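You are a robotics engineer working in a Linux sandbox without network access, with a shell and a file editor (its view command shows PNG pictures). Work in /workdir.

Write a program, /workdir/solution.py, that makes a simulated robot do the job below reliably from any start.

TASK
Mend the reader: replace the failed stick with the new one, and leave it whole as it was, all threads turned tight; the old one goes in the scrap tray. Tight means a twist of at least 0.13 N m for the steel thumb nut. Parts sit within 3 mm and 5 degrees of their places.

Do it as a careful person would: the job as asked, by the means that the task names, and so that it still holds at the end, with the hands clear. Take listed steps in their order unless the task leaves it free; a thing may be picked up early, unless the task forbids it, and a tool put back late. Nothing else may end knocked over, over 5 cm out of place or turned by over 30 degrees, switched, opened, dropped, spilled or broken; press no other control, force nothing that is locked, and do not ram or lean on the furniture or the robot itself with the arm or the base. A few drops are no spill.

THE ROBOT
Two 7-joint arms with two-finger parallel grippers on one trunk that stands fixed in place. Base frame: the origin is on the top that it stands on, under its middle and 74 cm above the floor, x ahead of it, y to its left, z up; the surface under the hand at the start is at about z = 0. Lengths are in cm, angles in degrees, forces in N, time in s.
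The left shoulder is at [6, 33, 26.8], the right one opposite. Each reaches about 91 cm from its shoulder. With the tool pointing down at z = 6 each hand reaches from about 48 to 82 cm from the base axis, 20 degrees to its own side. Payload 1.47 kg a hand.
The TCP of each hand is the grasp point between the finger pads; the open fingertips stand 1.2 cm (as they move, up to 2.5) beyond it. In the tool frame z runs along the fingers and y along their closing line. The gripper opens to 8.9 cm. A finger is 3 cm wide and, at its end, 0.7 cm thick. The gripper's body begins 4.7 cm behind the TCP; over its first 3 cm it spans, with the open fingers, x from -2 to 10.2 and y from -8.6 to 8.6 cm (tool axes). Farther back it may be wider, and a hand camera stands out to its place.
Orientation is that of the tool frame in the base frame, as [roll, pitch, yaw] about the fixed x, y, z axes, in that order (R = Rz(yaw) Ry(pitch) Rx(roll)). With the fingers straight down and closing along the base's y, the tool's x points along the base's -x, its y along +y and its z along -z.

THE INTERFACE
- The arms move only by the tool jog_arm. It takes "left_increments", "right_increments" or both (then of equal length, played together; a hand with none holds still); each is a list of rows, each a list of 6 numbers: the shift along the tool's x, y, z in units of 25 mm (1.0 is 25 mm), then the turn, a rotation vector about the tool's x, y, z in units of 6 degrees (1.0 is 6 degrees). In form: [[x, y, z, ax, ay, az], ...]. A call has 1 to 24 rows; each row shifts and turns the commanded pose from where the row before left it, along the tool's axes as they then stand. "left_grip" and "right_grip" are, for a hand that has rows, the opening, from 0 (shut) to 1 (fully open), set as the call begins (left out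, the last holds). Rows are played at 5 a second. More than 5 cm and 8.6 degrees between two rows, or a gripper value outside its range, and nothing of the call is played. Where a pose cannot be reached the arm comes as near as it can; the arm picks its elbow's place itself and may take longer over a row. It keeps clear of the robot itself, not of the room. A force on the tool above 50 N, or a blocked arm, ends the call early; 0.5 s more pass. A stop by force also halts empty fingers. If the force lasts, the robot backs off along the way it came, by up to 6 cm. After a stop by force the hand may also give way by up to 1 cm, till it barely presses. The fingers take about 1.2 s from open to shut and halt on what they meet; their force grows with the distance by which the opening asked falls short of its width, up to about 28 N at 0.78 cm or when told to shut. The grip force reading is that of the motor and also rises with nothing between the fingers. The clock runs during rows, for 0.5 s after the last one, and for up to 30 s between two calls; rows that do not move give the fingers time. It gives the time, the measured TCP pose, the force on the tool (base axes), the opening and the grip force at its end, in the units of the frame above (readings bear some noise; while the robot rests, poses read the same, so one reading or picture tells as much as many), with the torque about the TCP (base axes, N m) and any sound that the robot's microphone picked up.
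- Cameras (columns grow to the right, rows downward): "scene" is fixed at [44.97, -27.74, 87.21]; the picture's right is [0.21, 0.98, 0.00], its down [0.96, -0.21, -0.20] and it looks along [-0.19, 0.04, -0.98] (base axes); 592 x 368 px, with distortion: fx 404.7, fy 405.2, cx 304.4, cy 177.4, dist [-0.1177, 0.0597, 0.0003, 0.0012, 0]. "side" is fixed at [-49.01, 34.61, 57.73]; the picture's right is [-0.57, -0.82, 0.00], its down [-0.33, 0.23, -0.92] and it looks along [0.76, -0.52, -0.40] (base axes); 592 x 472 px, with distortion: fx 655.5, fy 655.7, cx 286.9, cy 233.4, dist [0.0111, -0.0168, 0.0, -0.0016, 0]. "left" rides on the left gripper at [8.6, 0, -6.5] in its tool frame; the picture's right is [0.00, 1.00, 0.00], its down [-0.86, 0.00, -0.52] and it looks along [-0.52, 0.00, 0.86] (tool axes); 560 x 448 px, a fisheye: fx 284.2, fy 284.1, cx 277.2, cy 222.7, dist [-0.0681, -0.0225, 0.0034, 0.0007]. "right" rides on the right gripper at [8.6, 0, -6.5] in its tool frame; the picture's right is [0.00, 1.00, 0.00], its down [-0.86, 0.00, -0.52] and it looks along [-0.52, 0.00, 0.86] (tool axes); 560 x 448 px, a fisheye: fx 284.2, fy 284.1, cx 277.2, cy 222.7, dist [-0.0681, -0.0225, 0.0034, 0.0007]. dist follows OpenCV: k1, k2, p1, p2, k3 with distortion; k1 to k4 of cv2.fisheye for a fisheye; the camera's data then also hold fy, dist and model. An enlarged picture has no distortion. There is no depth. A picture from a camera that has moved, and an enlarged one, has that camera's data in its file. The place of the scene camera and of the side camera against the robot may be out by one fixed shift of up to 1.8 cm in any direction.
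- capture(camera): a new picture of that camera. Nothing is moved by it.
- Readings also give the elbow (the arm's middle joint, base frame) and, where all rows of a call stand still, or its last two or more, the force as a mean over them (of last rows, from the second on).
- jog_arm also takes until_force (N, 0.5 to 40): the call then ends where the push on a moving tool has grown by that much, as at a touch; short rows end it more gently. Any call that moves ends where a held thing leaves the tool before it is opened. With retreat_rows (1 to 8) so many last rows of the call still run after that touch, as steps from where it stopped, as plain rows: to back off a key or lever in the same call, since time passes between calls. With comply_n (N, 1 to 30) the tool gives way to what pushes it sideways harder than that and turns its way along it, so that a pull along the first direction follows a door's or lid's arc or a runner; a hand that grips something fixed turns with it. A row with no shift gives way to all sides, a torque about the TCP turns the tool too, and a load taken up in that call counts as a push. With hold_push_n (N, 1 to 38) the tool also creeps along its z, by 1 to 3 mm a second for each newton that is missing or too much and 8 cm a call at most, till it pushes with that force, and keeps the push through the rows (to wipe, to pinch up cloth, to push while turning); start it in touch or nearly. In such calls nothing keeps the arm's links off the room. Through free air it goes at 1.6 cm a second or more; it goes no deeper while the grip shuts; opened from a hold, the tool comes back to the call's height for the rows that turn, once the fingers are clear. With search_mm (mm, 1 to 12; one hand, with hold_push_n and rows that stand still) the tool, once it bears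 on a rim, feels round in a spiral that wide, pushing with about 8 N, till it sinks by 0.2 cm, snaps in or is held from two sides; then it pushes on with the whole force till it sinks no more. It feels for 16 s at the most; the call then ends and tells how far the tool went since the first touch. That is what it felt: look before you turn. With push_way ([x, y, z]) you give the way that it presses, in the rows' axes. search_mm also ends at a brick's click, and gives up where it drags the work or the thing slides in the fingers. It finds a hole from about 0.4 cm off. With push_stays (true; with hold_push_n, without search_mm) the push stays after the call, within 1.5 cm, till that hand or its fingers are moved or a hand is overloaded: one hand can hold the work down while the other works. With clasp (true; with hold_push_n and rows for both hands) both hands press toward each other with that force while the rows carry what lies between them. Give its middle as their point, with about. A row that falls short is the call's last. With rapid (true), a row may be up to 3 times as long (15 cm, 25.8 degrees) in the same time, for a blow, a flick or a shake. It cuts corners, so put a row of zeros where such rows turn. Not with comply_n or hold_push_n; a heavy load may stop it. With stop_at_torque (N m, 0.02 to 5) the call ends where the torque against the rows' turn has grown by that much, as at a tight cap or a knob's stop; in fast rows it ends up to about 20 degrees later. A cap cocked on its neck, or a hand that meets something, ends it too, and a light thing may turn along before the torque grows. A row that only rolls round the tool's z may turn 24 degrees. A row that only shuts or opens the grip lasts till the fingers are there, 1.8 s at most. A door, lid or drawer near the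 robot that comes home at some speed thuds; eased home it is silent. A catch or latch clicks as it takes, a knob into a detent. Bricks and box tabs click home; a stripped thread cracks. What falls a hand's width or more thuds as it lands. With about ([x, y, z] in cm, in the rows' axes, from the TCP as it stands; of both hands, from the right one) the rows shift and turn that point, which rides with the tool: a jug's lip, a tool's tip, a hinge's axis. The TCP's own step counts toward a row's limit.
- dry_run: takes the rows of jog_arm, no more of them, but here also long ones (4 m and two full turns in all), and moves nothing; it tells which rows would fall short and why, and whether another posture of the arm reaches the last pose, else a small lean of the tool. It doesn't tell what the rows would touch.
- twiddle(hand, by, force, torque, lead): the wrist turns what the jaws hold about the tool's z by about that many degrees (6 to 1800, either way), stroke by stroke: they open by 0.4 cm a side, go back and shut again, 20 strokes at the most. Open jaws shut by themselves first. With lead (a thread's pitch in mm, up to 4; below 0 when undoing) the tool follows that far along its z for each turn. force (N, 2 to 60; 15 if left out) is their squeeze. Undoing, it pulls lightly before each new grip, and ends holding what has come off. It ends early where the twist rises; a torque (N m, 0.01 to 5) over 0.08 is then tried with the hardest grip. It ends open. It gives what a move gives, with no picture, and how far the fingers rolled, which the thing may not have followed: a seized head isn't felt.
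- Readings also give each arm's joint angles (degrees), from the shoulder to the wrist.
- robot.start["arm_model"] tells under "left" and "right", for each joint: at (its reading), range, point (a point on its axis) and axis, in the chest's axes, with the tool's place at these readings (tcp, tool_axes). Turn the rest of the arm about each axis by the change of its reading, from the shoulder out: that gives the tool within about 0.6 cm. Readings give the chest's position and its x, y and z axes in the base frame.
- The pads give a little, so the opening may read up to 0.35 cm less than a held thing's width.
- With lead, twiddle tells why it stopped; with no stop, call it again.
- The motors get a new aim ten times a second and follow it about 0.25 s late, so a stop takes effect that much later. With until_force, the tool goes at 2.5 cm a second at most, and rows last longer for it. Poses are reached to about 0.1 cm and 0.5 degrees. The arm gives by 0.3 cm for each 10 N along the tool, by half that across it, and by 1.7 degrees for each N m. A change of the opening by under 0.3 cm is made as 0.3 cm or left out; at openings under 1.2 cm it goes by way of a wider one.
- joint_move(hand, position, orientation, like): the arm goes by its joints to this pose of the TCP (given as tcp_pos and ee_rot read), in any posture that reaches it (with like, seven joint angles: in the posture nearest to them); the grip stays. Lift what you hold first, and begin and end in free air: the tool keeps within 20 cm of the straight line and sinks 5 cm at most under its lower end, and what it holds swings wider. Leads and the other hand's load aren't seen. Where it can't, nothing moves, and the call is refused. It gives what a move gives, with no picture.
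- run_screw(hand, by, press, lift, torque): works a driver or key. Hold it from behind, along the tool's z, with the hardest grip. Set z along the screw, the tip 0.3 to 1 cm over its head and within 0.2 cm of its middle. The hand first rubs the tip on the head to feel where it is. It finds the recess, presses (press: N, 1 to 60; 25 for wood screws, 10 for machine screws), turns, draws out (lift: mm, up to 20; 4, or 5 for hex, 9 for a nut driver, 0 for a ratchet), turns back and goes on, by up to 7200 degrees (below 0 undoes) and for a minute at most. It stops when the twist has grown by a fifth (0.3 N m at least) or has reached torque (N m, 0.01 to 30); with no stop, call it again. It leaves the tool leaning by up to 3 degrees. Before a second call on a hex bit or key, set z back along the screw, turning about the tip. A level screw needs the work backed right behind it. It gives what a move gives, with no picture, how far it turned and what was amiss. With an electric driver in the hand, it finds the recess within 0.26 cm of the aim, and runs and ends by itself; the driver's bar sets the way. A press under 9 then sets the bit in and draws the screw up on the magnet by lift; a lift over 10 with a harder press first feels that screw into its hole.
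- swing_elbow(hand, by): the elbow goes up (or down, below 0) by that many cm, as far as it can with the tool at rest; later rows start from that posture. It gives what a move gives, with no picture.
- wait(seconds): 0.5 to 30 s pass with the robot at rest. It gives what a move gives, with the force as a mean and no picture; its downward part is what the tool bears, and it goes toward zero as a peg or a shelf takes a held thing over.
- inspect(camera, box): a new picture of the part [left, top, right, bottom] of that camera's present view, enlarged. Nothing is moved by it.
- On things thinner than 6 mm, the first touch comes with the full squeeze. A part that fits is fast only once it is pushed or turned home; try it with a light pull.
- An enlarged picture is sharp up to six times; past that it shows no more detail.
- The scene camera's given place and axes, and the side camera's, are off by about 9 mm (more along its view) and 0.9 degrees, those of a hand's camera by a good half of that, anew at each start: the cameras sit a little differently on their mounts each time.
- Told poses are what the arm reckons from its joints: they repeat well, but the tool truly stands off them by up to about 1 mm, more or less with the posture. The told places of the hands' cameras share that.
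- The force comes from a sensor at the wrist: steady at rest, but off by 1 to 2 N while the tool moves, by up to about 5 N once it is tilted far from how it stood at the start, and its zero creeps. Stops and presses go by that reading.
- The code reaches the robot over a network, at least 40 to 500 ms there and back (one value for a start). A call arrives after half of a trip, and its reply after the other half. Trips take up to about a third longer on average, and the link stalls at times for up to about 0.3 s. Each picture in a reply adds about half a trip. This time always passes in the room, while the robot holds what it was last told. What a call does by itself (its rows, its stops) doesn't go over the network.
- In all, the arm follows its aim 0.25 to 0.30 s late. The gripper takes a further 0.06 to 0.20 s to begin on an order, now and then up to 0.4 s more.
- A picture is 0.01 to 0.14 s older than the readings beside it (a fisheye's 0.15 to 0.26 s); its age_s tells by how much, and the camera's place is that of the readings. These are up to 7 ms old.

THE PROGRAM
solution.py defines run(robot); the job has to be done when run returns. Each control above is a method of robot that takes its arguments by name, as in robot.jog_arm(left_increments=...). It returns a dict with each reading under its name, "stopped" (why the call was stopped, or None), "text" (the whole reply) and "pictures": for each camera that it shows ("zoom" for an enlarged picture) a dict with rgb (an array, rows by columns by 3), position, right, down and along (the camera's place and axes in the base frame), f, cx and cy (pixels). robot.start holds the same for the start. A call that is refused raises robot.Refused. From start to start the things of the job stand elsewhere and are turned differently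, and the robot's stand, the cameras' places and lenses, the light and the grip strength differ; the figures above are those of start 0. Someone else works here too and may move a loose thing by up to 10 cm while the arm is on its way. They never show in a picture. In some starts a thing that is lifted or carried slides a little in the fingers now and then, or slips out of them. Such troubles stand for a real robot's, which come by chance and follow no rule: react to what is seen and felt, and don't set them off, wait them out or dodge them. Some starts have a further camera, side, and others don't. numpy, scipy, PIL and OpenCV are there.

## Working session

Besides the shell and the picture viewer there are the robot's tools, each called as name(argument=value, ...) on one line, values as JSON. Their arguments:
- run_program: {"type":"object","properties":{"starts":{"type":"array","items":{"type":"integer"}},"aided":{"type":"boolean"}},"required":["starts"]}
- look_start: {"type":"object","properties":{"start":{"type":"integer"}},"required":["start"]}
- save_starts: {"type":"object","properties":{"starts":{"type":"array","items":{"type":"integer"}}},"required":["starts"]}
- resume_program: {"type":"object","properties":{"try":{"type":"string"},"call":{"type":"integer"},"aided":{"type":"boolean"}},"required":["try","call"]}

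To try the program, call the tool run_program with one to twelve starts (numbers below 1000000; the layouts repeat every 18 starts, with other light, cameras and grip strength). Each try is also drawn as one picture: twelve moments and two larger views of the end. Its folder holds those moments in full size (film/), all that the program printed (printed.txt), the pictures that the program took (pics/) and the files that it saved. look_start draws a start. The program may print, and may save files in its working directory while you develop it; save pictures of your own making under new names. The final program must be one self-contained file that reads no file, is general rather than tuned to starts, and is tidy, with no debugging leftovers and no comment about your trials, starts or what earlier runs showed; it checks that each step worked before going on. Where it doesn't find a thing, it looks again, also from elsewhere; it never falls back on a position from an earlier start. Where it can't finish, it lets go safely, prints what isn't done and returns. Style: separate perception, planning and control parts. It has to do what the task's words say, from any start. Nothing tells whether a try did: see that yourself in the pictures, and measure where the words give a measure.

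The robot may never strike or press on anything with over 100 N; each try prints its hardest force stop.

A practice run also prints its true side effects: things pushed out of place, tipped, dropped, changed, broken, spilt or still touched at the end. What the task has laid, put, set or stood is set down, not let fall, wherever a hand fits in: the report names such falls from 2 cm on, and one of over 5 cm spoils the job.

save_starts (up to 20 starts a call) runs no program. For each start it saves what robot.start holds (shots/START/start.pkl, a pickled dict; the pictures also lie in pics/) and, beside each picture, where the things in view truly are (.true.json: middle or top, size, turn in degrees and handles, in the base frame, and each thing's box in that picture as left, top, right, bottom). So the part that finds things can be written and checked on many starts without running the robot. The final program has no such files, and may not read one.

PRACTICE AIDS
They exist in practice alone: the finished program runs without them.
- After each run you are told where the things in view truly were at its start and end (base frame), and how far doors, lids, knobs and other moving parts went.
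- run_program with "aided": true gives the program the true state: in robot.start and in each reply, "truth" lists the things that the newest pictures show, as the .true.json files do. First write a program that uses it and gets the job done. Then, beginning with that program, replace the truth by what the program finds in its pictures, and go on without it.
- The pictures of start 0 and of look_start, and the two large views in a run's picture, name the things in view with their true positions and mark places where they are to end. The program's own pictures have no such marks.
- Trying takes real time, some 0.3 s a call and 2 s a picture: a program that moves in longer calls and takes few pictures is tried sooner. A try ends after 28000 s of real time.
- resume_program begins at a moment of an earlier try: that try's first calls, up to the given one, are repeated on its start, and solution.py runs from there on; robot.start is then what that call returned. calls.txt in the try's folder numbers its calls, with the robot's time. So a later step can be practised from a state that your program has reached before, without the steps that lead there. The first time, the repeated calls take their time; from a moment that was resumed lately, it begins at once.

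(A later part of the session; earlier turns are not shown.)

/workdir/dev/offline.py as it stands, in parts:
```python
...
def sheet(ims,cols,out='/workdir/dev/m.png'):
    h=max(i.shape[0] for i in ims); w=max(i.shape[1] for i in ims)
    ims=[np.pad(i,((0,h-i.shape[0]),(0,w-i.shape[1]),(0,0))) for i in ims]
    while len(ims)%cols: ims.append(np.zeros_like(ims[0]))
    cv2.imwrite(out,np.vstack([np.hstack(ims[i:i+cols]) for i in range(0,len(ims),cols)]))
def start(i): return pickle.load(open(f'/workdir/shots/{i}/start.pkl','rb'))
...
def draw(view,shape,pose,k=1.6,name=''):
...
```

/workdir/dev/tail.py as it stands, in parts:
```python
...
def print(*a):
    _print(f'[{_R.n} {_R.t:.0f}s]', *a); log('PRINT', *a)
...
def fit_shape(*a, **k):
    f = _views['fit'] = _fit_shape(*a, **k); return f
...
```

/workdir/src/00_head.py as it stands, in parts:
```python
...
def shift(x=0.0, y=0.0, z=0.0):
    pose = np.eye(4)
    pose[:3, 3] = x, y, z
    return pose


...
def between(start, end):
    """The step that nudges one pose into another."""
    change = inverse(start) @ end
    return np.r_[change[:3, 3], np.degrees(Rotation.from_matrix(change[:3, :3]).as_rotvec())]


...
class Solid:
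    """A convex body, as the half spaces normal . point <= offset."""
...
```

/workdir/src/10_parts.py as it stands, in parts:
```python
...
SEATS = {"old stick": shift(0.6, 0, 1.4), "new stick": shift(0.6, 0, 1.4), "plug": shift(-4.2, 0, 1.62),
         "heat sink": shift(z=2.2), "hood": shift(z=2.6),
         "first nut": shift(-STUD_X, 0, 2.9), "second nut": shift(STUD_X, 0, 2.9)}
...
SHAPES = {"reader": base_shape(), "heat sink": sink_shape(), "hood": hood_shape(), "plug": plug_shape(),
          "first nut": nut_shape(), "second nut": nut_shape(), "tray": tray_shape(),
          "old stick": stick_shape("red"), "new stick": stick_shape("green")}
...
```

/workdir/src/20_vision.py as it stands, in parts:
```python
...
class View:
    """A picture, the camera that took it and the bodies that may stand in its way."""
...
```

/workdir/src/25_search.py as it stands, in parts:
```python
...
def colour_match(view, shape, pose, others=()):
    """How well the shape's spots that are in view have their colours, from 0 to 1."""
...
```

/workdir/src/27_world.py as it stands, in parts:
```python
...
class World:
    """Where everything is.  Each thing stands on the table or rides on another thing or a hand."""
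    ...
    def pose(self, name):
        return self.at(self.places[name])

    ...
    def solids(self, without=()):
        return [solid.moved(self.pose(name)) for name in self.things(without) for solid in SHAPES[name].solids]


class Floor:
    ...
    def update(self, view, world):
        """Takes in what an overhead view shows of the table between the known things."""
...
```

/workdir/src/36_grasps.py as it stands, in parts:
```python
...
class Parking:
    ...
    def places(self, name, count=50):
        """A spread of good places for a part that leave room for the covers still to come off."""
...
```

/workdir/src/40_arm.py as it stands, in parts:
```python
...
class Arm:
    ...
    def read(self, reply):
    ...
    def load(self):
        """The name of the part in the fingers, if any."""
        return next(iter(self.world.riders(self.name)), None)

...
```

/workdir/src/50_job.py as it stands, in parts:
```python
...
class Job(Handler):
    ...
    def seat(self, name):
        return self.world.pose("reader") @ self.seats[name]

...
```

```bash
cd /workdir && cat dev/lg.sh dev/ev.sh; ls runs | tail -8; dev/lg.sh 028 486 600 | cut -c1-260
```

```text
#!/bin/bash
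# lg.sh RUN [FROM TO]  compact log
f=$(ls -d /workdir/runs/$1*|head -1)/log.txt
awk -v a=${2:-0} -v b=${3:-99999} '($1+0>=a && $1+0<=b) || $1+0==0 && NR>3 && !/^ +0 /' $f | sed -e 's/np.int64//g; s/array//g; s/  */ /g; s/\[ /[/g; s/ \]/]/g; s/jog_a //; s/stopped in row/row/; s/: the force on the tool changed by as much as was asked.*/ touch/; s/ cpu 0\.[0-9]//; s/-0\.\([] ]\)/0\1/g; s/0\.\([] ]\)/0\1/g' | cut -c1-230
#!/bin/bash
# ev.sh RUN [FROM TO] events only
/workdir/dev/lg.sh "$@" | grep -v -E '^ ?[0-9]+ [0-9.]+ ([lr] [0-9]+ \[|wait|ROUTE|CHOOSE_VISIT|COME_DOWN True|CLOSE_ON True)' 
020_start1
021_start1
022_start1
023_start1
024_start1
026_start19
027_start19
028_start19
 486 856.5 REFIT old stick on tray True seen 1.00 found 0.84 moved [0.02 -0.02 0 0 0.01 -0.35] ERR [0.05 -0.05 0] yaw -0.1 tilt 90
 486 856.5 PRINT CONFIRM old stick True [0.02 -0.02 0 0 0.01 -0.35]
 486 856.5 ===== 11 lay the new stick in
 486 856.5 CHOOSE_VISIT ('left', (3))
 487 858.2 l 1 [0 0 0 0 0 0] grip=3.2 -> [30.02, -23.21, 7.79] [179.8, -2.5, -90.0] F [-0.5, -0.3, -0.1] T [0.03, -0.08, 0.0] w 3.19 
 487 858.2 ROUTE ('left', ([20.86, -23.03, 7.18]), 'top 7.8', ([76., 36., -1., 101., 1., 42., -24.]))
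 488 860.6 l 8 [0.25 9.17 0.66 -0.01 -2.51 8.72] -> [20.83, -23.07, 7.19] [-179.9, 0.2, -98.8] F [-0.3, -0.1, 0.2] T [0.0, -0.06, -0.01] w 3.19 q [27 53 62 97 -52 64 7] 
 489 860.6 RATE new stick left 0.99 [20.88 -22.88 0] yaw -98.9 moved [0.15 0.01 0 0 0 179.86] ERR [0.02 -0.01 0] yaw 0.1 tilt 90
 489 860.6 CHOOSE_VISIT ('left', (0))
 490 862.1 l 1 [0 0 0 0 0 0] grip=3.2 -> [20.84, -23.07, 7.19] [-179.9, 0.2, -98.7] F [-0.2, -0.4, 0.1] T [0.06, -0.05, 0.0] w 3.19 
 490 862.1 ROUTE ('left', ([20.88, -22.88, 7.18]), 'top 7.2', ([74., 36., 1., 102., -1., 42., -23.]))
 491 864.1 l 6 [-0.17 -0.01 0.01 -0.05 0.1 0.13] -> [20.95, -22.9, 7.18] [-179.9, 0.2, -98.7] F [-0.2, -0.1, -0.1] T [0.01, -0.04, 0.0] w 3.19 
 492 864.1 RATE new stick left 0.98 [20.91 -22.84 0] yaw -98.8 moved [-0.04 0.03 0 0 0 0.07] ERR [0.06 0.03 0] yaw 0.2 tilt 90
 493 866.2 l 6 [-0.04 -0.01 2.1 -0.03 0.06 -0.02] force=6 -> [20.93, -22.83, 5.04] [-179.9, 0.2, -98.7] F [-0.4, -0.2, 0.4] T [0.02, -0.07, 0.0] w 3.19 
 494 868.2 l 7 [0.01 0 2.39 -0.03 0.06 0.03] force=5 -> [20.93, -22.79, 2.68] [-179.9, 0.1, -98.7] F [-0.3, -0.5, -0.1] T [0.08, -0.05, 0.0] w 3.19 
 494 868.2 COME_DOWN True
 495 869.4 l 1 [0 0 0 0 0 0] grip=1.2 -> [20.92, -22.84, 2.67] [-180.0, -0.2, -98.8] F [-0.7, -0.4, 0.5] T [0.04, -0.08, 0.0] w 2.2 
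 495 869.4 CLOSE_ON True
 496 872.0 l 10 [0.01 0 -2.19 -0.02 0.16 0.02] force=9 -> [20.9, -22.84, 4.77] [-180.0, -0.2, -98.8] F [-0.1, 0.1, -0.6] T [-0.02, -0.02, -0.01] w 2.2 
 496 872.0 ROUTE ('left', ([32.77, -3.15, 7.07]), 'top 7.6', ([54., 15., -0., 133., 0., 32., -64.]))
 497 877.5 l 24 [-21.92 -5.39 -2.29 0 -0.03 18.46] -> [32.81, -3.16, 6.92] [-179.8, -0.4, -117.4] F [0.0, -0.1, 0.1] T [0.02, -0.02, 0.0] w 2.2 q [-20 43 78 129 -54 55 -26] 
 498 877.5 RATE reader left 1.00 [32.92 -3.16 -0.02] yaw -117.2 moved [-0.07 0.13 -0.02 -0.05 0.01 0.04] ERR [0.12 0.04 -0.07] yaw -0.2 tilt 0
 499 877.5 REFIT new stick on left True seen 0.47 found 1.00 moved [0.14 0.02 -0.04 -0.02 -1.02 -0.02] ERR [0 -0.06 -0.09] yaw -0.4 tilt 90
 500 879.3 l 4 [-0.14 -0.1 2.08 -0.13 -1.05 -0.1] -> [32.91, -3.07, 4.84] [-179.9, 0.7, -117.3] F [0.0, -0.1, 0.0] T [0.0, -0.02, 0.0] w 2.2 
 501 881.7 l 10 [0 -0.01 0.77 -0.04 -0.04 -0.03] force=4.5 -> [32.92, -3.08, 4.35] [-179.9, 0.7, -117.3] F [-0.6, 0.0, -0.1] T [0.0, -0.05, -0.01] w 2.2 STOP row 9 (left hand) touch
 502 882.9 wait ([-0.8, 0.0, 0.1], [0.03, -0.07, -0.01]) ([-0.5, 0.0, -0.2], [-0.01, -0.09, -0.02]) 
 503 883.9 l 2 [-0.01 0 -0.5 0 0 0] -> [32.97, -3.08, 4.88] [-179.9, 0.7, -117.3] F [-0.1, -0.2, -0.2] T [0.03, -0.02, 0.0] w 2.2 
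 504 885.0 l 3 [0.07 0 -0.08 -0.13 -0.12 -0.1] -> [32.91, -3.17, 4.97] [-179.9, 0.7, -117.3] F [-0.4, -0.2, -0.1] T [0.02, -0.07, 0.0] w 2.2 
 505 887.5 l 10 [0.01 0 0.81 -0.04 -0.04 -0.03] force=4.5 -> [32.87, -3.14, 4.34] [-179.9, 0.7, -117.4] F [-0.7, 0.1, -0.2] T [0.03, -0.05, -0.01] w 2.2 STOP row 9 (left hand) touch
 506 888.7 wait ([-1.0, 0.2, -0.3], [0.06, -0.05, -0.02]) ([-0.5, 0.1, -0.2], [-0.03, -0.08, -0.02]) 
 507 889.7 l 2 [-0.01 0 -0.5 0 0 0] -> [32.94, -3.12, 4.87] [-179.9, 0.7, -117.3] F [-0.3, -0.1, -0.1] T [0.01, -0.05, 0.0] w 2.2 
 508 890.9 l 3 [-0.2 -0.02 -0.09 -0.13 -0.12 -0.17] -> [33.02, -2.96, 4.98] [179.8, 1.0, -117.0] F [-0.4, -0.2, -0.1] T [0.03, -0.07, 0.0] w 2.2 
 509 893.6 l 11 [0.02 0 0.81 0.05 0.05 0.06] force=4.5 -> [32.97, -2.97, 4.37] [179.8, 1.0, -117.0] F [-0.5, -0.1, -0.2] T [0.01, -0.06, -0.01] w 2.2 STOP row 11 (left hand) touch
 510 894.8 wait ([-0.8, -0.2, -0.2], [0.04, -0.11, -0.01]) ([-0.5, -0.1, -0.1], [0.0, -0.08, -0.02]) 
 511 895.8 l 2 [-0.01 0 -0.5 0 0 0] -> [33.01, -2.95, 4.91] [179.8, 1.0, -117.0] F [-0.4, -0.4, -0.3] T [0.06, -0.07, -0.01] w 2.2 
 512 897.0 l 3 [0.1 -0.11 -0.06 0.18 0.18 0.2] -> [33.05, -3.11, 4.89] [179.8, 1.0, -117.0] F [-0.4, -0.2, -0.3] T [0.03, -0.07, 0.0] w 2.2 
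 513 899.4 l 10 [0.01 0 0.78 0.05 0.05 0.06] force=4.5 -> [32.95, -3.14, 4.41] [179.8, 0.7, -117.4] F [-1.1, 0.1, 0.1] T [0.01, -0.06, -0.02] w 2.2 STOP row 9 (left hand) touch
 514 900.6 wait ([-1.0, 0.2, 0.5], [0.01, -0.02, -0.02]) ([-0.5, 0.1, 0.0], [-0.02, -0.08, -0.02]) 
 515 901.6 l 2 [-0.01 0 -0.5 0 0 0] -> [33.04, -3.06, 4.93] [179.8, 0.7, -117.4] F [-0.5, -0.1, 0.0] T [0.02, -0.09, 0.0] w 2.2 
 516 902.8 l 3 [-0.04 0.15 -0.03 0.17 -0.12 -0.2] -> [32.9, -2.98, 4.99] [-179.7, 0.7, -117.4] F [-0.3, -0.3, -0.1] T [0.05, -0.06, 0.0] w 2.2 
 517 905.6 l 11 [0.02 0.01 0.81 -0.1 -0.04 -0.06] force=4.5 -> [32.91, -3.02, 4.24] [-179.7, 0.7, -117.3] F [-0.8, -0.5, -0.4] T [0.09, -0.09, 0.01] w 2.2 
 517 905.6 THREAD_ON True
 518 907.1 l 4 [0 0 0.25 0 0 0] force=7 -> [32.94, -2.97, 4.14] [-179.8, 0.9, -117.3] F [-0.6, -0.5, 0.8] T [0.07, -0.08, 0.0] w 2.2 STOP row 4 (left hand) touch
 519 908.3 wait ([-0.7, 0.0, 0.2], [0.02, -0.1, 0.0]) ([-0.6, 0.0, -0.2], [-0.01, -0.09, -0.02]) 
 519 908.3 SLIDE_ON True
 520 909.5 l 1 [0 0 0 0 0 0] grip=3.2 -> [32.95, -2.98, 4.14] [-179.7, 0.9, -117.3] F [-0.4, -0.4, 0.2] T [0.06, -0.07, 0.0] w 3.19 
 521 910.9 l 4 [-0.07 -0.02 -4.5 0 0 0] -> [32.91, -3.01, 8.62] [-179.7, 0.9, -117.3] F [-0.1, -0.4, 0.2] T [0.05, -0.03, 0.0] w 3.19 
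 522 910.9 RATE reader left 0.86 [32.85 -3.21 -0.02] yaw -117.4 moved [0.07 -0.04 -0.02 -0.4 0.03 -0.17] ERR [0.06 -0.01 -0.07] yaw -0.4 tilt 0
 523 910.9 REFIT new stick on reader True seen 0.98 found 0.85 moved [0.21 -0.02 0.02 0.01 0.03 0] ERR [-0.12 -0.34 -0.11] yaw -0.4 tilt 89
 523 910.9 PRINT CONFIRM new stick True [0.21 -0.02 0.02 0.01 0.03 0]
 523 910.9 ===== 12 push the new stick home
 523 910.9 CHOOSE_PAIR ('right', 19, 3)
 523 910.9 ROUTE ('left', ([-22.57, 49.5 , 34.]), 'JUMP', ([-150., -29., -0., 126., -0., 83., 0]))
 524 914.3 l 9 [-0.36 -0.11 -25.36 0.05 0 0] -> [32.89, -3.02, 33.98] [-179.7, 0.9, -117.3] F [-0.4, -0.5, 0.0] T [0.07, -0.07, 0.0] w 3.19 q [-34 33 110 103 -31 90 -38] 
 525 919.3 joint l 1 [0 0 0 0 0 0] -> [-22.59, 49.47, 33.95] [179.9, 0.2, 150.1] F [-0.3, -0.2, 0.3] T [0.03, -0.06, 0.0] w 3.19 q [-145 -29 -4 126 -2 83 2] 
 526 920.2 l 2 [0 0.01 -0.01 0.03 0.06 0.03] -> [-22.58, 49.5, 33.96] [180.0, 0.1, 150.0] F [-0.2, -0.2, 0.2] T [0.02, -0.05, 0.0] w 3.19 
 527 921.0 r 1 [0 0 0 0 0 0] grip=2.6 -> [-22.54, -49.48, 34.03] [-179.9, 0.0, -150.1] F [-0.7, -0.1, -0.1] T [0.0, -0.12, -0.02] w 2.57 
 527 921.0 ROUTE ('right', ([27.75, -13.18, 9.09]), 'JUMP', ([-72., 38., 81., 163., -120., 13., -121.]))
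 528 922.2 r 2 [-0.02 0 -0.01 0.05 -0.02 0.05] -> [-22.54, -49.48, 34.03] [-179.9, 0.0, -150.1] F [-0.6, 0.1, -0.2] T [-0.02, -0.11, -0.02] w 2.57 
 529 929.9 joint r 1 [0 0 0 0 0 0] -> [27.74, -13.22, 33.99] [179.6, 30.0, -117.4] F [-1.1, -0.4, -0.4] T [0.06, -0.16, -0.07] w 2.57 q [-11 -33 20 129 -142 -68 -66] 
 530 932.2 r 9 [12.45 -0.17 21.57 0.01 -0.01 0.06] -> [27.75, -13.16, 9.03] [179.5, 30.1, -117.5] F [-0.9, 0.0, -0.6] T [0.03, -0.14, -0.08] w 2.57 q [8 -12 -2 169 -100 -25 -131] 
 531 932.2 RATE reader right 0.78 [32.97 -3.15 0.11] yaw -117.6 moved [-0.1 0.08 0.11 -0.03 0.2 -0.22] ERR [0.16 0.04 0.06] yaw -0.6 tilt 0
 532 933.4 l 1 [0 0 0 0 0 0] grip=3.2 -> [-22.58, 49.5, 33.96] [180.0, 0.1, 150.0] F [-0.4, -0.2, 0.3] T [0.03, -0.07, 0.0] w 3.19 
 532 933.4 ROUTE ('left', ([32.89, -3.27, 9.7]), 'top 34.0', ([53., 15., 0., 133., -0., 32., 116.]))
 533 938.9 l 24 [-15.05 45.38 6.93 0.03 0.08 34.07] -> [18.36, 68.61, 26.99] [-179.7, -0.1, 116.0] F [-0.4, -0.3, 0.3] T [0.02, -0.08, -0.01] w 3.19 q [-116 -26 39 129 16 72 31] 
 534 944.3 l 24 [-40.26 22.88 5.86 -0.04 0.12 29.2] -> [47.65, 35.19, 21.11] [-179.9, 0.0, 86.7] F [-0.2, -0.2, 0.1] T [0.03, -0.05, 0.0] w 3.19 q [-85 -35 71 127 36 70 55] 
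 535 949.7 l 24 [-42.21 -4.49 11.29 -0.07 0.1 24.34] -> [32.67, -3.32, 9.82] [-179.9, 0.2, 62.2] F [-0.3, -0.3, 0.4] T [0.04, -0.06, 0.0] w 3.19 q [-49 -51 94 126 59 66 75] 
 536 949.7 RATE reader left 0.66 [32.82 -3.16 0.03] yaw -117.3 moved [0.07 -0.12 0.03 -0.02 0.17 0.34] ERR [0.02 0.03 -0.02] yaw -0.3 tilt 0
 537 952.2 r 8 [-0.12 0.01 3.04 0.46 -0.15 0.04] force=6 -> [28.47, -11.72, 6.51] [179.9, 30.0, -117.7] F [-0.6, -0.3, -0.5] T [0.05, -0.1, -0.04] w 2.57 
 538 954.4 r 8 [0 -0.01 2.4 0.01 -0.06 -0.02] force=5 -> [29.04, -10.64, 4.52] [179.8, 30.3, -117.7] F [-0.8, -0.2, -0.5] T [0.04, -0.14, -0.06] w 2.57 
 538 954.4 COME_DOWN True
 539 955.6 r 1 [0 0 0 0 0 0] grip=0.06 -> [29.03, -10.64, 4.52] [179.8, 30.3, -117.7] F [-1.3, -0.2, -0.1] T [0.01, -0.19, -0.08] w 1.08 
 539 955.6 CLOSE_ON True
 540 955.6 RATE reader left 0.58 [32.79 -3.15 -0.04] yaw -117.3 moved [0.01 -0.04 -0.04 -0.19 0.09 -0.05] ERR [-0.01 0.04 -0.09] yaw -0.3 tilt 0
 541 958.1 l 8 [0.09 0.03 3.37 0.08 0.32 -0.48] force=6 -> [32.71, -3.22, 6.51] [-179.8, -0.2, 62.7] F [-0.2, -0.5, 0.1] T [0.07, -0.05, 0.0] w 3.19 
 542 960.3 l 8 [-0.01 0.01 2.42 -0.01 -0.02 0.01] force=5 -> [32.74, -3.23, 3.98] [-179.8, -0.2, 62.8] F [-0.4, -0.1, 0.1] T [0.0, -0.07, 0.01] w 3.19 
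 542 960.3 COME_DOWN True
 543 961.5 l 1 [0 0 0 0 0 0] grip=1.2 -> [32.73, -3.24, 4.09] [-179.8, -0.2, 62.7] F [-0.5, -0.4, 0.4] T [0.06, -0.08, 0.01] w 2.2 
 543 961.5 CLOSE_ON True
 544 962.4 l 1 [0 0 0.08 0 0 0] -> [32.75, -3.25, 4.09] [-179.8, -0.3, 62.7] F [-1.2, 0.3, 3.4] T [0.09, -0.01, 0.01] w 2.2 
 545 963.6 l 3 [-0.14 0 0 0 0 0] -> [32.75, -3.31, 4.08] [-179.8, -0.3, 62.8] F [-0.1, 0.0, 2.9] T [0.04, -0.06, -0.01] w 2.2 
 546 964.8 l 3 [-0.14 0 0 0 0 0] -> [32.68, -3.48, 4.08] [-179.8, -0.2, 62.7] F [-0.2, 0.9, 2.7] T [0.0, -0.04, -0.01] w 2.2 
 547 966.0 l 3 [-0.14 0 0 0 0 0] -> [32.59, -3.59, 4.08] [-179.8, -0.1, 62.7] F [-0.6, 0.9, 3.5] T [-0.01, -0.02, -0.02] w 2.2 
 548 967.1 l 3 [-0.14 0 0 0 0 0] -> [32.52, -3.76, 4.07] [-179.8, -0.2, 62.7] F [-0.2, 0.9, 3.1] T [-0.01, -0.04, -0.02] w 2.2 
 549 968.3 l 3 [-0.14 0 0 0 0 0] -> [32.49, -3.83, 4.04] [-179.8, -0.2, 62.8] F [-0.1, 1.5, 3.3] T [0.02, -0.03, 0.0] w 2.2 
 550 969.5 l 3 [-0.14 0 0 0 0 0] -> [32.48, -3.84, 4.05] [-179.8, -0.3, 62.8] F [0.6, 3.9, 3.8] T [0.01, -0.02, -0.03] w 2.2 
 551 970.7 l 3 [-0.14 0 0 0 0 0] -> [32.47, -3.85, 4.05] [-179.8, -0.4, 62.9] F [1.2, 5.2, 4.2] T [0.02, -0.02, -0.03] w 2.2 
 552 971.9 l 3 [-0.14 0 0 0 0 0] -> [32.47, -3.87, 4.06] [-179.8, -0.5, 63.0] F [1.9, 6.2, 4.3] T [0.09, -0.02, -0.03] w 2.2 
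 553 973.1 l 3 [-0.14 0 0 0 0 0] -> [32.41, -3.96, 4.04] [-179.7, -0.3, 62.9] F [2.2, 7.7, 4.0] T [-0.06, 0.01, -0.1] w 2.2 HEARD snap 
 553 973.1 PRINT SLIDE True snap [2.4 8.2 3.9]
 554 974.3 l 3 [0.22 -0.04 -0.1 0 0 0] -> [32.4, -3.96, 4.04] [-179.7, -0.3, 62.9] F [2.2, 4.8, 1.9] T [-0.07, 0.01, -0.03] w 2.2 
 555 975.5 l 3 [0.15 -0.01 -0.05 0 0 0] -> [32.37, -3.94, 4.04] [-179.8, -0.3, 63.0] F [3.6, 0.0, 0.5] T [0.01, -0.01, 0.06] w 2.2 
 556 976.7 l 3 [0.06 0.08 -0.01 0 0 0] -> [32.38, -3.94, 4.03] [-179.7, -0.2, 62.8] F [-1.9, 1.8, 0.3] T [-0.01, -0.03, 0.06] w 2.2 
 557 978.6 l 3 [0.03 -0.07 0 0 0 0] -> [32.39, -3.92, 4.03] [-179.8, -0.3, 62.9] F [0.5, -0.5, -1.5] T [0.1, -0.11, 0.03] w 2.2 
 558 980.6 l 1 [0 0 0 0 0 0] grip=3.2 -> [32.35, -3.92, 4.12] [-179.8, -0.3, 62.9] F [-0.3, -0.2, 0.4] T [0.02, -0.06, 0.0] w 3.19 
 559 981.8 r 1 [0 0 0 0 0 0] grip=2.6 -> [29.05, -10.63, 4.51] [179.8, 30.3, -117.7] F [-0.8, 0.1, -0.6] T [0.02, -0.14, -0.07] w 2.57 
 560 983.7 l 7 [-0.02 0 -8.06 -0.05 0.05 -0.05] -> [32.39, -4.01, 12.19] [-179.8, -0.3, 62.9] F [-0.6, -0.2, 0.2] T [0.03, -0.1, 0.0] w 3.19 q [-47 -50 91 124 55 68 78] 
 561 985.7 r 7 [-0.02 0 -8.01 -0.04 -0.03 0.02] -> [27.22, -14.28, 11.48] [179.7, 30.4, -117.6] F [-0.7, 0.2, -0.7] T [0.0, -0.12, -0.07] w 2.57 q [5 -18 1 166 -117 -29 -112] 
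 561 985.7 ROUTE ('right', ([-22.57, -49.5 , 34.]), 'JUMP', ([-150., -29., 0., 126., 0., 83., 0]))
 562 988.0 r 8 [-11.38 0.05 -19.49 -0.11 -0.07 -0.06] -> [27.14, -14.39, 34.03] [179.7, 30.4, -117.6] F [-0.9, 0.1, -0.7] T [0.02, -0.15, -0.08] w 2.57 q [-8 -34 16 131 -144 -68 -66] 
 563 988.0 REFUSED joint_move it found no way there; nothing moved
 563 988.0 PRINT Could not push the new stick home: the robot refused a move (it found no way there; nothing moved).
 563 988.0 Traceback (most recent call last):
 File "solution.py", line 1373, in call
 reply = getattr(self.robot, control)(**arguments)
 File "solution.py", line 2196, in call
 try: r = getattr(s.robot, name)(**k)
 ~~~~~~~~~~~~~~~~~~~~~~^^^^^
 ~~~~~~~~~~~~^^
Refused: it found no way there; nothing moved

The above exception was the direct cause of the following exception:

Traceback (most recent call last):
 File "solution.py", line 2160, in run
 step()
 ~~~~^^
 File "solution.py", line 2285, in go
 step(); _floor_png(self)
 ~~~~^^
 File "solution.py", line 2118, in seat_stick
 self.slide_stick("new stick", 1, self.stick_gap("new stick") + 0.6)
 ~~~~~~~~~~~~~~~~^^^^^^^^^^^^^^^^^^^^^^^^^^^^^^^^^^^^^^^^^^^^^^^^^^^
 File "solution.py", line 2091, in slide_stick
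 self.stand_back(holder, worker)
 ~~~~~~~~~~~~~~~^^^^^^^^^^^^^^^^
 File "solution.py", line 2019, in stand_back
 self.rest(holder)
 ~~~~~~~~~^^^^^^^^
 File "solution.py", line 1509, in rest
 self.travel(arm, self.planner.rest_pose(arm.name))
 ~~~~~~~~~~~^^^^^^^^^^^^^^^^^^^^^^^^^^^^^^^^^^^^^^^
 File "solution.py", line 1504, in travel
 arm.jump(lifted(goal, height), posture)
 ~~~~~~~~^^^^^^^^^^^^^^^^^^^^^^^^^^^^^^^
 File "solution.py", line 1449, in jump
 self.track(pose, self.call("joint_move", hand=self.name, position=place_of(pose).tolist(),
 ~~~~~~~~~^^^^^^^^^^^^^^^^^^^^^^^^^^^^^^^^^^^^^^^^^^^^^^^^^^^^^^^^^^^^^^^^
 File "solution.py", line 1375, in call
 raise Failure(f"the robot refused a move ({refusal})") from refusal
<run_path>.Failure: the robot refused a move (it found no way there; nothing moved)

 563 988.0 PRINT Not done: push the new stick home; push the plug in; put the heat sink on; put the hood on; put the first nut on; tighten the first nut; put the second nut on; tighten the second nut; check the work.
```

```bash
cd /workdir && cat dev/offline.py dev/t_pair.py; nproc; free -g
```

```text
import sys,pickle,time,glob
for f in sorted(glob.glob('/workdir/src/[0-3]*.py')): exec(compile(open(f).read(),f,'exec'))
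sys.path.insert(0,'/workdir/dev'); from truth import things
np.set_printoptions(precision=2,suppress=True,linewidth=170)
def sheet(ims,cols,out='/workdir/dev/m.png'):
    h=max(i.shape[0] for i in ims); w=max(i.shape[1] for i in ims)
    ims=[np.pad(i,((0,h-i.shape[0]),(0,w-i.shape[1]),(0,0))) for i in ims]
    while len(ims)%cols: ims.append(np.zeros_like(ims[0]))
    cv2.imwrite(out,np.vstack([np.hstack(ims[i:i+cols]) for i in range(0,len(ims),cols)]))
def start(i): return pickle.load(open(f'/workdir/shots/{i}/start.pkl','rb'))
def true_world(i):
    T={t['name']:t for t in things(i)}; w=World()
    c=lambda n:T[n].get('centre',T[n].get('top'))[:2]
    w.put('reader',flat(*c('reader base'),0,T['reader base']['yaw']))
    for n in SEATS:
        if n!='new stick': w.put(n,SEATS[n],'reader')
    w.put('tray',flat(*c('scrap tray'),0,T['scrap tray']['yaw']))
    w.put('new stick',flat(*c('new stick'),0,T['new stick']['yaw']-90)@shift(0.28))
    return w
def draw(view,shape,pose,k=1.6,name=''):
    o=Outline(view,shape,pose,3); im=cv2.resize(view.rgb[:,:,::-1],None,fx=k,fy=k,interpolation=cv2.INTER_CUBIC)
    if len(o.points):
        e,s=o.nearest_edges(np.zeros(len(o.points)),1.5)
        for p,ee,ss in zip(o.pixels,e,s):
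            cv2.circle(im,tuple(int(v) for v in ((p+.5)*k-.5)*16),20,(0,255,0) if abs(ee)<1 and ss>.35 else (0,0,255),-1,cv2.LINE_AA,4)
    cv2.putText(im,name,(3,14),0,.5,(0,255,255),1)
    return im
exec(open('/workdir/dev/t_plan.py').read().split("if __name__")[0])
def presses(spots, z, tilts):
    tip = np.array([(x, y, finger_reach(0)) for x in (-FINGER_HALF_WIDTH, FINGER_HALF_WIDTH) for y in (-0.7, 0.7)])
    fingers=np.vstack([box_edges(b,0.3) for b in hand_boxes(0)[:4]])
    out=[]
    for (x,y), azimuth, tilt in itertools.product(spots, range(0, 360, 30), tilts):
        pose = turn(y=tilt*np.sign(x)) @ pointing_down(azimuth)
        corners = carry(pose, tip)
        lowest = corners[corners[:, 2] < corners[:, 2].min() + 0.01].mean(0)
        pose = shift(*([x, y, z] - lowest)) @ pose
        pts=carry(pose,fingers); pts=pts[pts[:,2]>z+0.3]
        if min(s.distance(pts).min() for s in SHAPES['reader'].solids[1:])>0.3:
            out.append((pose,0.0,tilt/25+0.7*(azimuth%90!=0)))
    return out
def posts(step,tilts):
    holds = []
    for x, azimuth, tilt, sign in itertools.product((-STUD_X, STUD_X), range(0, 360, step), tilts, (-1, 1)):
        lean = turn(z=azimuth) @ shift(sign)
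        if lean[0, 3] * x > -0.01:
            pose = shift(x) @ shift(*-0.8 * place_of(lean)) @ grasp_pose(POST_GRASP, azimuth, sign * tilt)
            holds.append((pose, POST_GRASP.opening, abs(tilt - 20) / 25 + 0.5 * (azimuth % 180 != 0)))
    return holds
fam={'post':post_holds(),'post30':posts(30,(12,22,32)),'plate':presses([(x,y) for x in (-8.5,8.5) for y in (-2.2,2.2)],1.2,(8,18,28))}
print({k:len(v) for k,v in fam.items()})
for i in map(int,sys.argv[1:]):
    W,F,A,P,v=setup(i); R=W.pose('reader'); print('---',i,place_of(R)[:2],round(yaw_of(R)))
    works=[(SEATS['old stick']@shift(-.1)@g,3.2,c) for g,c in grasps_of('old stick')]
    for tag,holds in fam.items():
        H=[(R@p,o,c) for p,o,c in holds]; K=[(R@p,o,c) for p,o,c in works]; t=time.time()
        try:
            h,a,b=P.choose_pair(H,K); ca=P.postures(h,[H[a][0]],MAST,count=60); cb=P.postures(other_hand(h),[K[b][0]],MAST,count=60)
            d=lambda T:f'x {T[0,3]:.0f} az {yaw_of(T):.0f} lean {180-lean_of(T):.0f}'
            print('  ',tag,h[0],d(holds[a][0]),f'c {ca[1][0]:.1f}',ca[0][0][3:].round(),'|',d(works[b][0]),f'c {cb[1][0]:.1f}',cb[0][0][3:].round(),f'gap {hand_gap(*H[a][:2],*K[b][:2]):.1f} t {time.time()-t:.1f}')
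        except Failure as e: print('  ',tag,e,time.time()-t)
2
               total        used        free      shared  buff/cache   available
Mem:               3           0           3           0           0           3
Swap:              0           0           0
```

```bash
cd /workdir && cat dev/t_plan.py dev/truth.py; python3 - <<'E'
import pickle,numpy as np
s=pickle.load(open('shots/0/start.pkl','rb'))
for k,v in s['arm_model']['left'].items(): print(k,np.round(v,2).tolist())
E
ls runs/028_start19 | head -30; cat runs/028_start19/printed.txt | tail -30
```

```text
exec(open('/workdir/dev/offline.py').read())
class Fake:
    def __init__(s,st,h,W):
        s.name=h; s.chain=Chain(st['arm_model'][h],[0,0,26.8]); s.joints=np.array(st[h+'_joint angles']); s.at_rest=True; s.opening=3.; s.W=W
    @property
    def pose(s): return s.chain.forward(s.joints[None])[0][0]
def setup(i):
    s=start(i); W=true_world(i); p=s['pictures']['scene']; pose=camera_pose(p); v=View(p,pose)
    r,f=identify(v,SHAPES['hood'],search(v,SHAPES['hood'],2.6,(32,-20),45)[0])
    pose=shift(*(place_of(W.pose('hood'))-place_of(f.pose)))@pose
    A={h:Fake(s,h,W) for h in HANDS}
    balls=np.vstack([A[h].chain.body(A[h].joints) for h in HANDS]+[MAST])
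    v=View(p,pose,[Ball(b[:3],b[3]+1.5) for b in balls]); F=Floor(); F.update(v,W)
    P=Planner(A,W,F)
    for h in HANDS: A[h].joints=P.postures(h,[P.rest_pose(h)],MAST)[0][0]
    return W,F,A,P,v
if __name__=='__main__':
  for i in map(int,sys.argv[1:]):
    W,F,A,P,v=setup(i); t=time.time(); P.refresh(); print('---',i)
    if i==0: print([A[h].joints for h in HANDS])
    out=[]
    for n in NUTS+('hood','plug','old stick','new stick','tray'):
        G=[g for g,c in grasps_of('old stick' if n=='tray' else n)]; T=[W.pose(n)@g for g in G]; k=len(G)//2; o=n
        for h in HANDS:
            J,C=P.postures(h,T,P.obstacles(h),24*(n in NUTS),40); o+=f' {h[0]} {min(C[0],C[k]):.1f}'+(f'({C.min():.1f})' if k>1 else '')+('F' if abs(J[C.argmin(),4])>90 else '')
        out.append(o)
    print(' | '.join(out)); R=W.pose('reader')
    for tag,holds,works in (('plug',stick_presses(),[(SEATS['plug']@g,2.6,c) for g,c in grasps_of('plug',(0,180,-25,25,155,205))]),('stick',post_holds(),[(SEATS['old stick']@shift(x)@g,3.2,c) for g,c in grasps_of('old stick') for x in (-1,1)])):
        H=[(R@p,o,c) for p,o,c in holds]; K=[(R@p,o,c) for p,o,c in works]; t=time.time()
        try:
            h,a,b=P.choose_pair(H,K); ca=P.postures(h,[H[a][0]],MAST,count=60); cb=P.postures(other_hand(h),[K[b][0]],MAST,count=60)
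            d=lambda T:f'x {T[0,3]:.1f} az {yaw_of(T):.0f} lean {np.degrees(np.arcsin(-T[0,2])):.0f}'
            print('  ',tag,'holder',h,d(holds[a][0]),f'c {ca[1][0]:.1f}',ca[0][0].round(),'| worker',d(works[b][0]),f'c {cb[1][0]:.1f}',cb[0][0].round(),f'gap {hand_gap(*H[a][:2],*K[b][:2]):.1f} t {time.time()-t:.1f}')
        except Failure as e: print('  ',tag,e,time.time()-t)
import json,glob,sys
import numpy as np
def things(i):
    out={}
    for f in sorted(glob.glob(f'/workdir/shots/{i}/pics/*.true.json')):
        for t in json.load(open(f))['things']:
            key=(t['name'],tuple(t.get('centre',t.get('top'))))
            out[key]=t
    return list(out.values())
at [43.94, 3.74, 4.91, 100.94, -0.34, 75.34, -131.07]
range [[-175.0, 175.0], [-116.0, 118.0], [-175.0, 175.0], [-3.0, 181.0], [-175.0, 175.0], [-95.0, 178.0], [-175.0, 175.0]]
point [[6.0, 33.0, 0.0], [6.0, 33.0, 0.0], [7.38, 31.67, 29.24], [10.82, 27.73, 28.9], [33.92, 1.3, 27.72], [33.92, 1.3, 27.72], [38.91, -4.43, 18.02]]
axis [[0.0, 0.0, -1.0], [0.69, 0.72, 0.0], [-0.05, 0.05, -1.0], [0.75, 0.66, -0.01], [-0.64, 0.73, 0.25], [0.75, 0.66, 0.0], [0.0, -0.0, 1.0]]
calls.txt
film
film.png
floor.png
log.txt
o_0381.jpg
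o_0386.jpg
o_0399.jpg
o_0419.jpg
o_0420.jpg
o_0426.jpg
o_0427.jpg
o_0429.jpg
o_0430.jpg
o_0431.jpg
o_0432.jpg
o_0440.jpg
o_0445.jpg
o_0449.jpg
o_0465.jpg
o_0466.jpg
o_0467.jpg
o_0470.jpg
o_0477.jpg
o_0478.jpg
o_0485.jpg
o_0486.jpg
o_0489.jpg
o_0492.jpg
o_0498.jpg
== 8 [377 648s] pull the plug
[427 741s] CONFIRM plug True [ 0.01  0.   -0.    0.   -0.    0.  ]
== 9 [427 741s] draw the old stick from its socket
[432 745s] STICK [ 0.01 -0.03  0.02  0.11 -0.1  -0.08]
[457 808s] SLIDE True pop [-0.9 -1.6 -0.2]
[467 825s] STICK [-0.66 -0.01  0.14  0.02  0.96  0.08]
== 10 [467 825s] put the old stick in the tray
[486 856s] CONFIRM old stick True [ 0.02 -0.02 -0.    0.    0.01 -0.35]
== 11 [486 856s] lay the new stick in
[523 911s] CONFIRM new stick True [ 0.21 -0.02  0.02  0.01  0.03  0.  ]
== 12 [523 911s] push the new stick home
[553 973s] SLIDE True snap [2.4 8.2 3.9]
[563 988s] Could not push the new stick home: the robot refused a move (it found no way there; nothing moved).
[563 988s] Not done: push the new stick home; push the plug in; put the heat sink on; put the hood on; put the first nut on; tighten the first nut; put the second nut on; tighten the second nut; check the work.
END calls 563 sim 988 real 348 cpu 12Traceback (most recent call last):
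  File "<stdin>", line 3, in <module>
    return _wrapfunc(a, 'round', decimals=decimals, out=out)
    return _wrapit(obj, method, *args, **kwds)
    result = getattr(arr, method)(*args, **kwds)
numpy._core._exceptions._UFuncOutputCastingError: Cannot cast ufunc 'multiply' output from dtype('float64') to dtype('bool') with casting rule 'same_kind'
```

```bash
cd /workdir && cat > dev/views.py <<'E'
exec(open('/workdir/dev/offline.py').read())
def load(path):
    d=pickle.load(open(path,'rb')); pic=dict(d['lens']); pic['rgb']=cv2.imdecode(d['png'],1)
    v=View(pic,d['pose'],[Solid(*s) for s in d['screens']],d['tool']); W=World(); W.places.update(d['places'])
    return d,v,W
E
cat > dev/t_refit.py <<'E'
exec(open('/workdir/dev/views.py').read())
ims=[]
for p in sys.argv[1:]:
    d,v,W=load(p); name=d['name']; shape=SHAPES[name]; oth=W.solids(without=[name]); seat=W.pose('reader')@SEATS[name]
    print(p,name,d['kind'],d.get('spans'))
    for x in (0.2,0,-0.2,-0.4,-0.6,-0.8,-1.0):
        f=fit_shape([v],shape,seat@shift(x),(0.15,0.12,0.15,0,1.5,0),(0.03,0.03,0.03,0.3,0.3,0.3),oth)
        print('  ',x,between(seat,f.pose),f'found {f.found:.2f} colour {colour_match(v,shape,f.pose,oth):.2f}')
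        if x in(-0.4,-0.8): ims.append(draw(v,shape,f.pose,1.3,str(x)))
sheet(ims,2)
E
python3 dev/t_refit.py runs/028_start19/v_0523.pkl runs/028_start19/v_0431.pkl runs/028_start19/v_0466.pkl
```

```text
runs/028_start19/v_0523.pkl new stick refit (0.5, 0.5, 0, 0, 0, 3)
   0.2 [ 0.11 -0.02  0.08  0.    0.53  0.01] found 0.78 colour 0.67
   0 [ 0.1  -0.02  0.07  0.01  0.59  0.01] found 0.79 colour 0.67
   -0.2 [-0.36 -0.02  0.08  0.01 -0.27 -0.  ] found 0.86 colour 0.42
   -0.4 [-0.37 -0.02  0.07  0.01 -0.21  0.  ] found 0.87 colour 0.42
   -0.6 [-0.75 -0.02  0.1   0.    1.11  0.01] found 0.99 colour 0.75
   -0.8 [-0.76 -0.02  0.09  0.01  1.2   0.01] found 0.97 colour 0.81
   -1.0 [-0.77 -0.02  0.08  0.02  1.25  0.  ] found 0.96 colour 0.91
runs/028_start19/v_0431.pkl old stick refit (0.7, 0, 0.2, 0, 2, 0)
   0.2 [ 0.05 -0.08 -0.13 -0.   -0.42 -0.09] found 0.88 colour 0.94
   0 [ 0.04 -0.07 -0.1   0.   -0.2  -0.13] found 0.86 colour 0.94
   -0.2 [-0.3  -0.08 -0.12 -0.02  0.18 -0.21] found 0.77 colour 0.37
   -0.4 [-0.31 -0.07 -0.1  -0.    0.27 -0.23] found 0.78 colour 0.37
   -0.6 [-0.65 -0.05 -0.04  0.04 -0.53 -0.04] found 0.67 colour 0.00
   -0.8 [-0.67 -0.06 -0.06  0.02  0.04 -0.15] found 0.68 colour 0.05
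   -1.0 [-1.02 -0.07 -0.1   0.01 -0.34 -0.12] found 0.70 colour 0.00
runs/028_start19/v_0466.pkl old stick refit (0.7, 0, 0.2, 0, 2, 0)
   0.2 [ 0.22  0.06  0.01 -0.   -0.71 -0.04] found 0.71 colour 0.37
   0 [-0.17  0.06 -0.03 -0.01 -0.97 -0.03] found 0.74 colour 0.57
   -0.2 [-0.19  0.06 -0.01 -0.   -0.75 -0.05] found 0.75 colour 0.57
   -0.4 [-0.55  0.06 -0.06 -0.01 -0.3  -0.03] found 0.89 colour 0.99
   -0.6 [-0.57  0.06 -0.03  0.   -0.12 -0.04] found 0.86 colour 1.00
   -0.8 [-0.58  0.06 -0.    0.01 -0.01 -0.05] found 0.85 colour 1.00
   -1.0 [-0.96  0.06 -0.02  0.01  0.28 -0.06] found 0.77 colour 0.36
```

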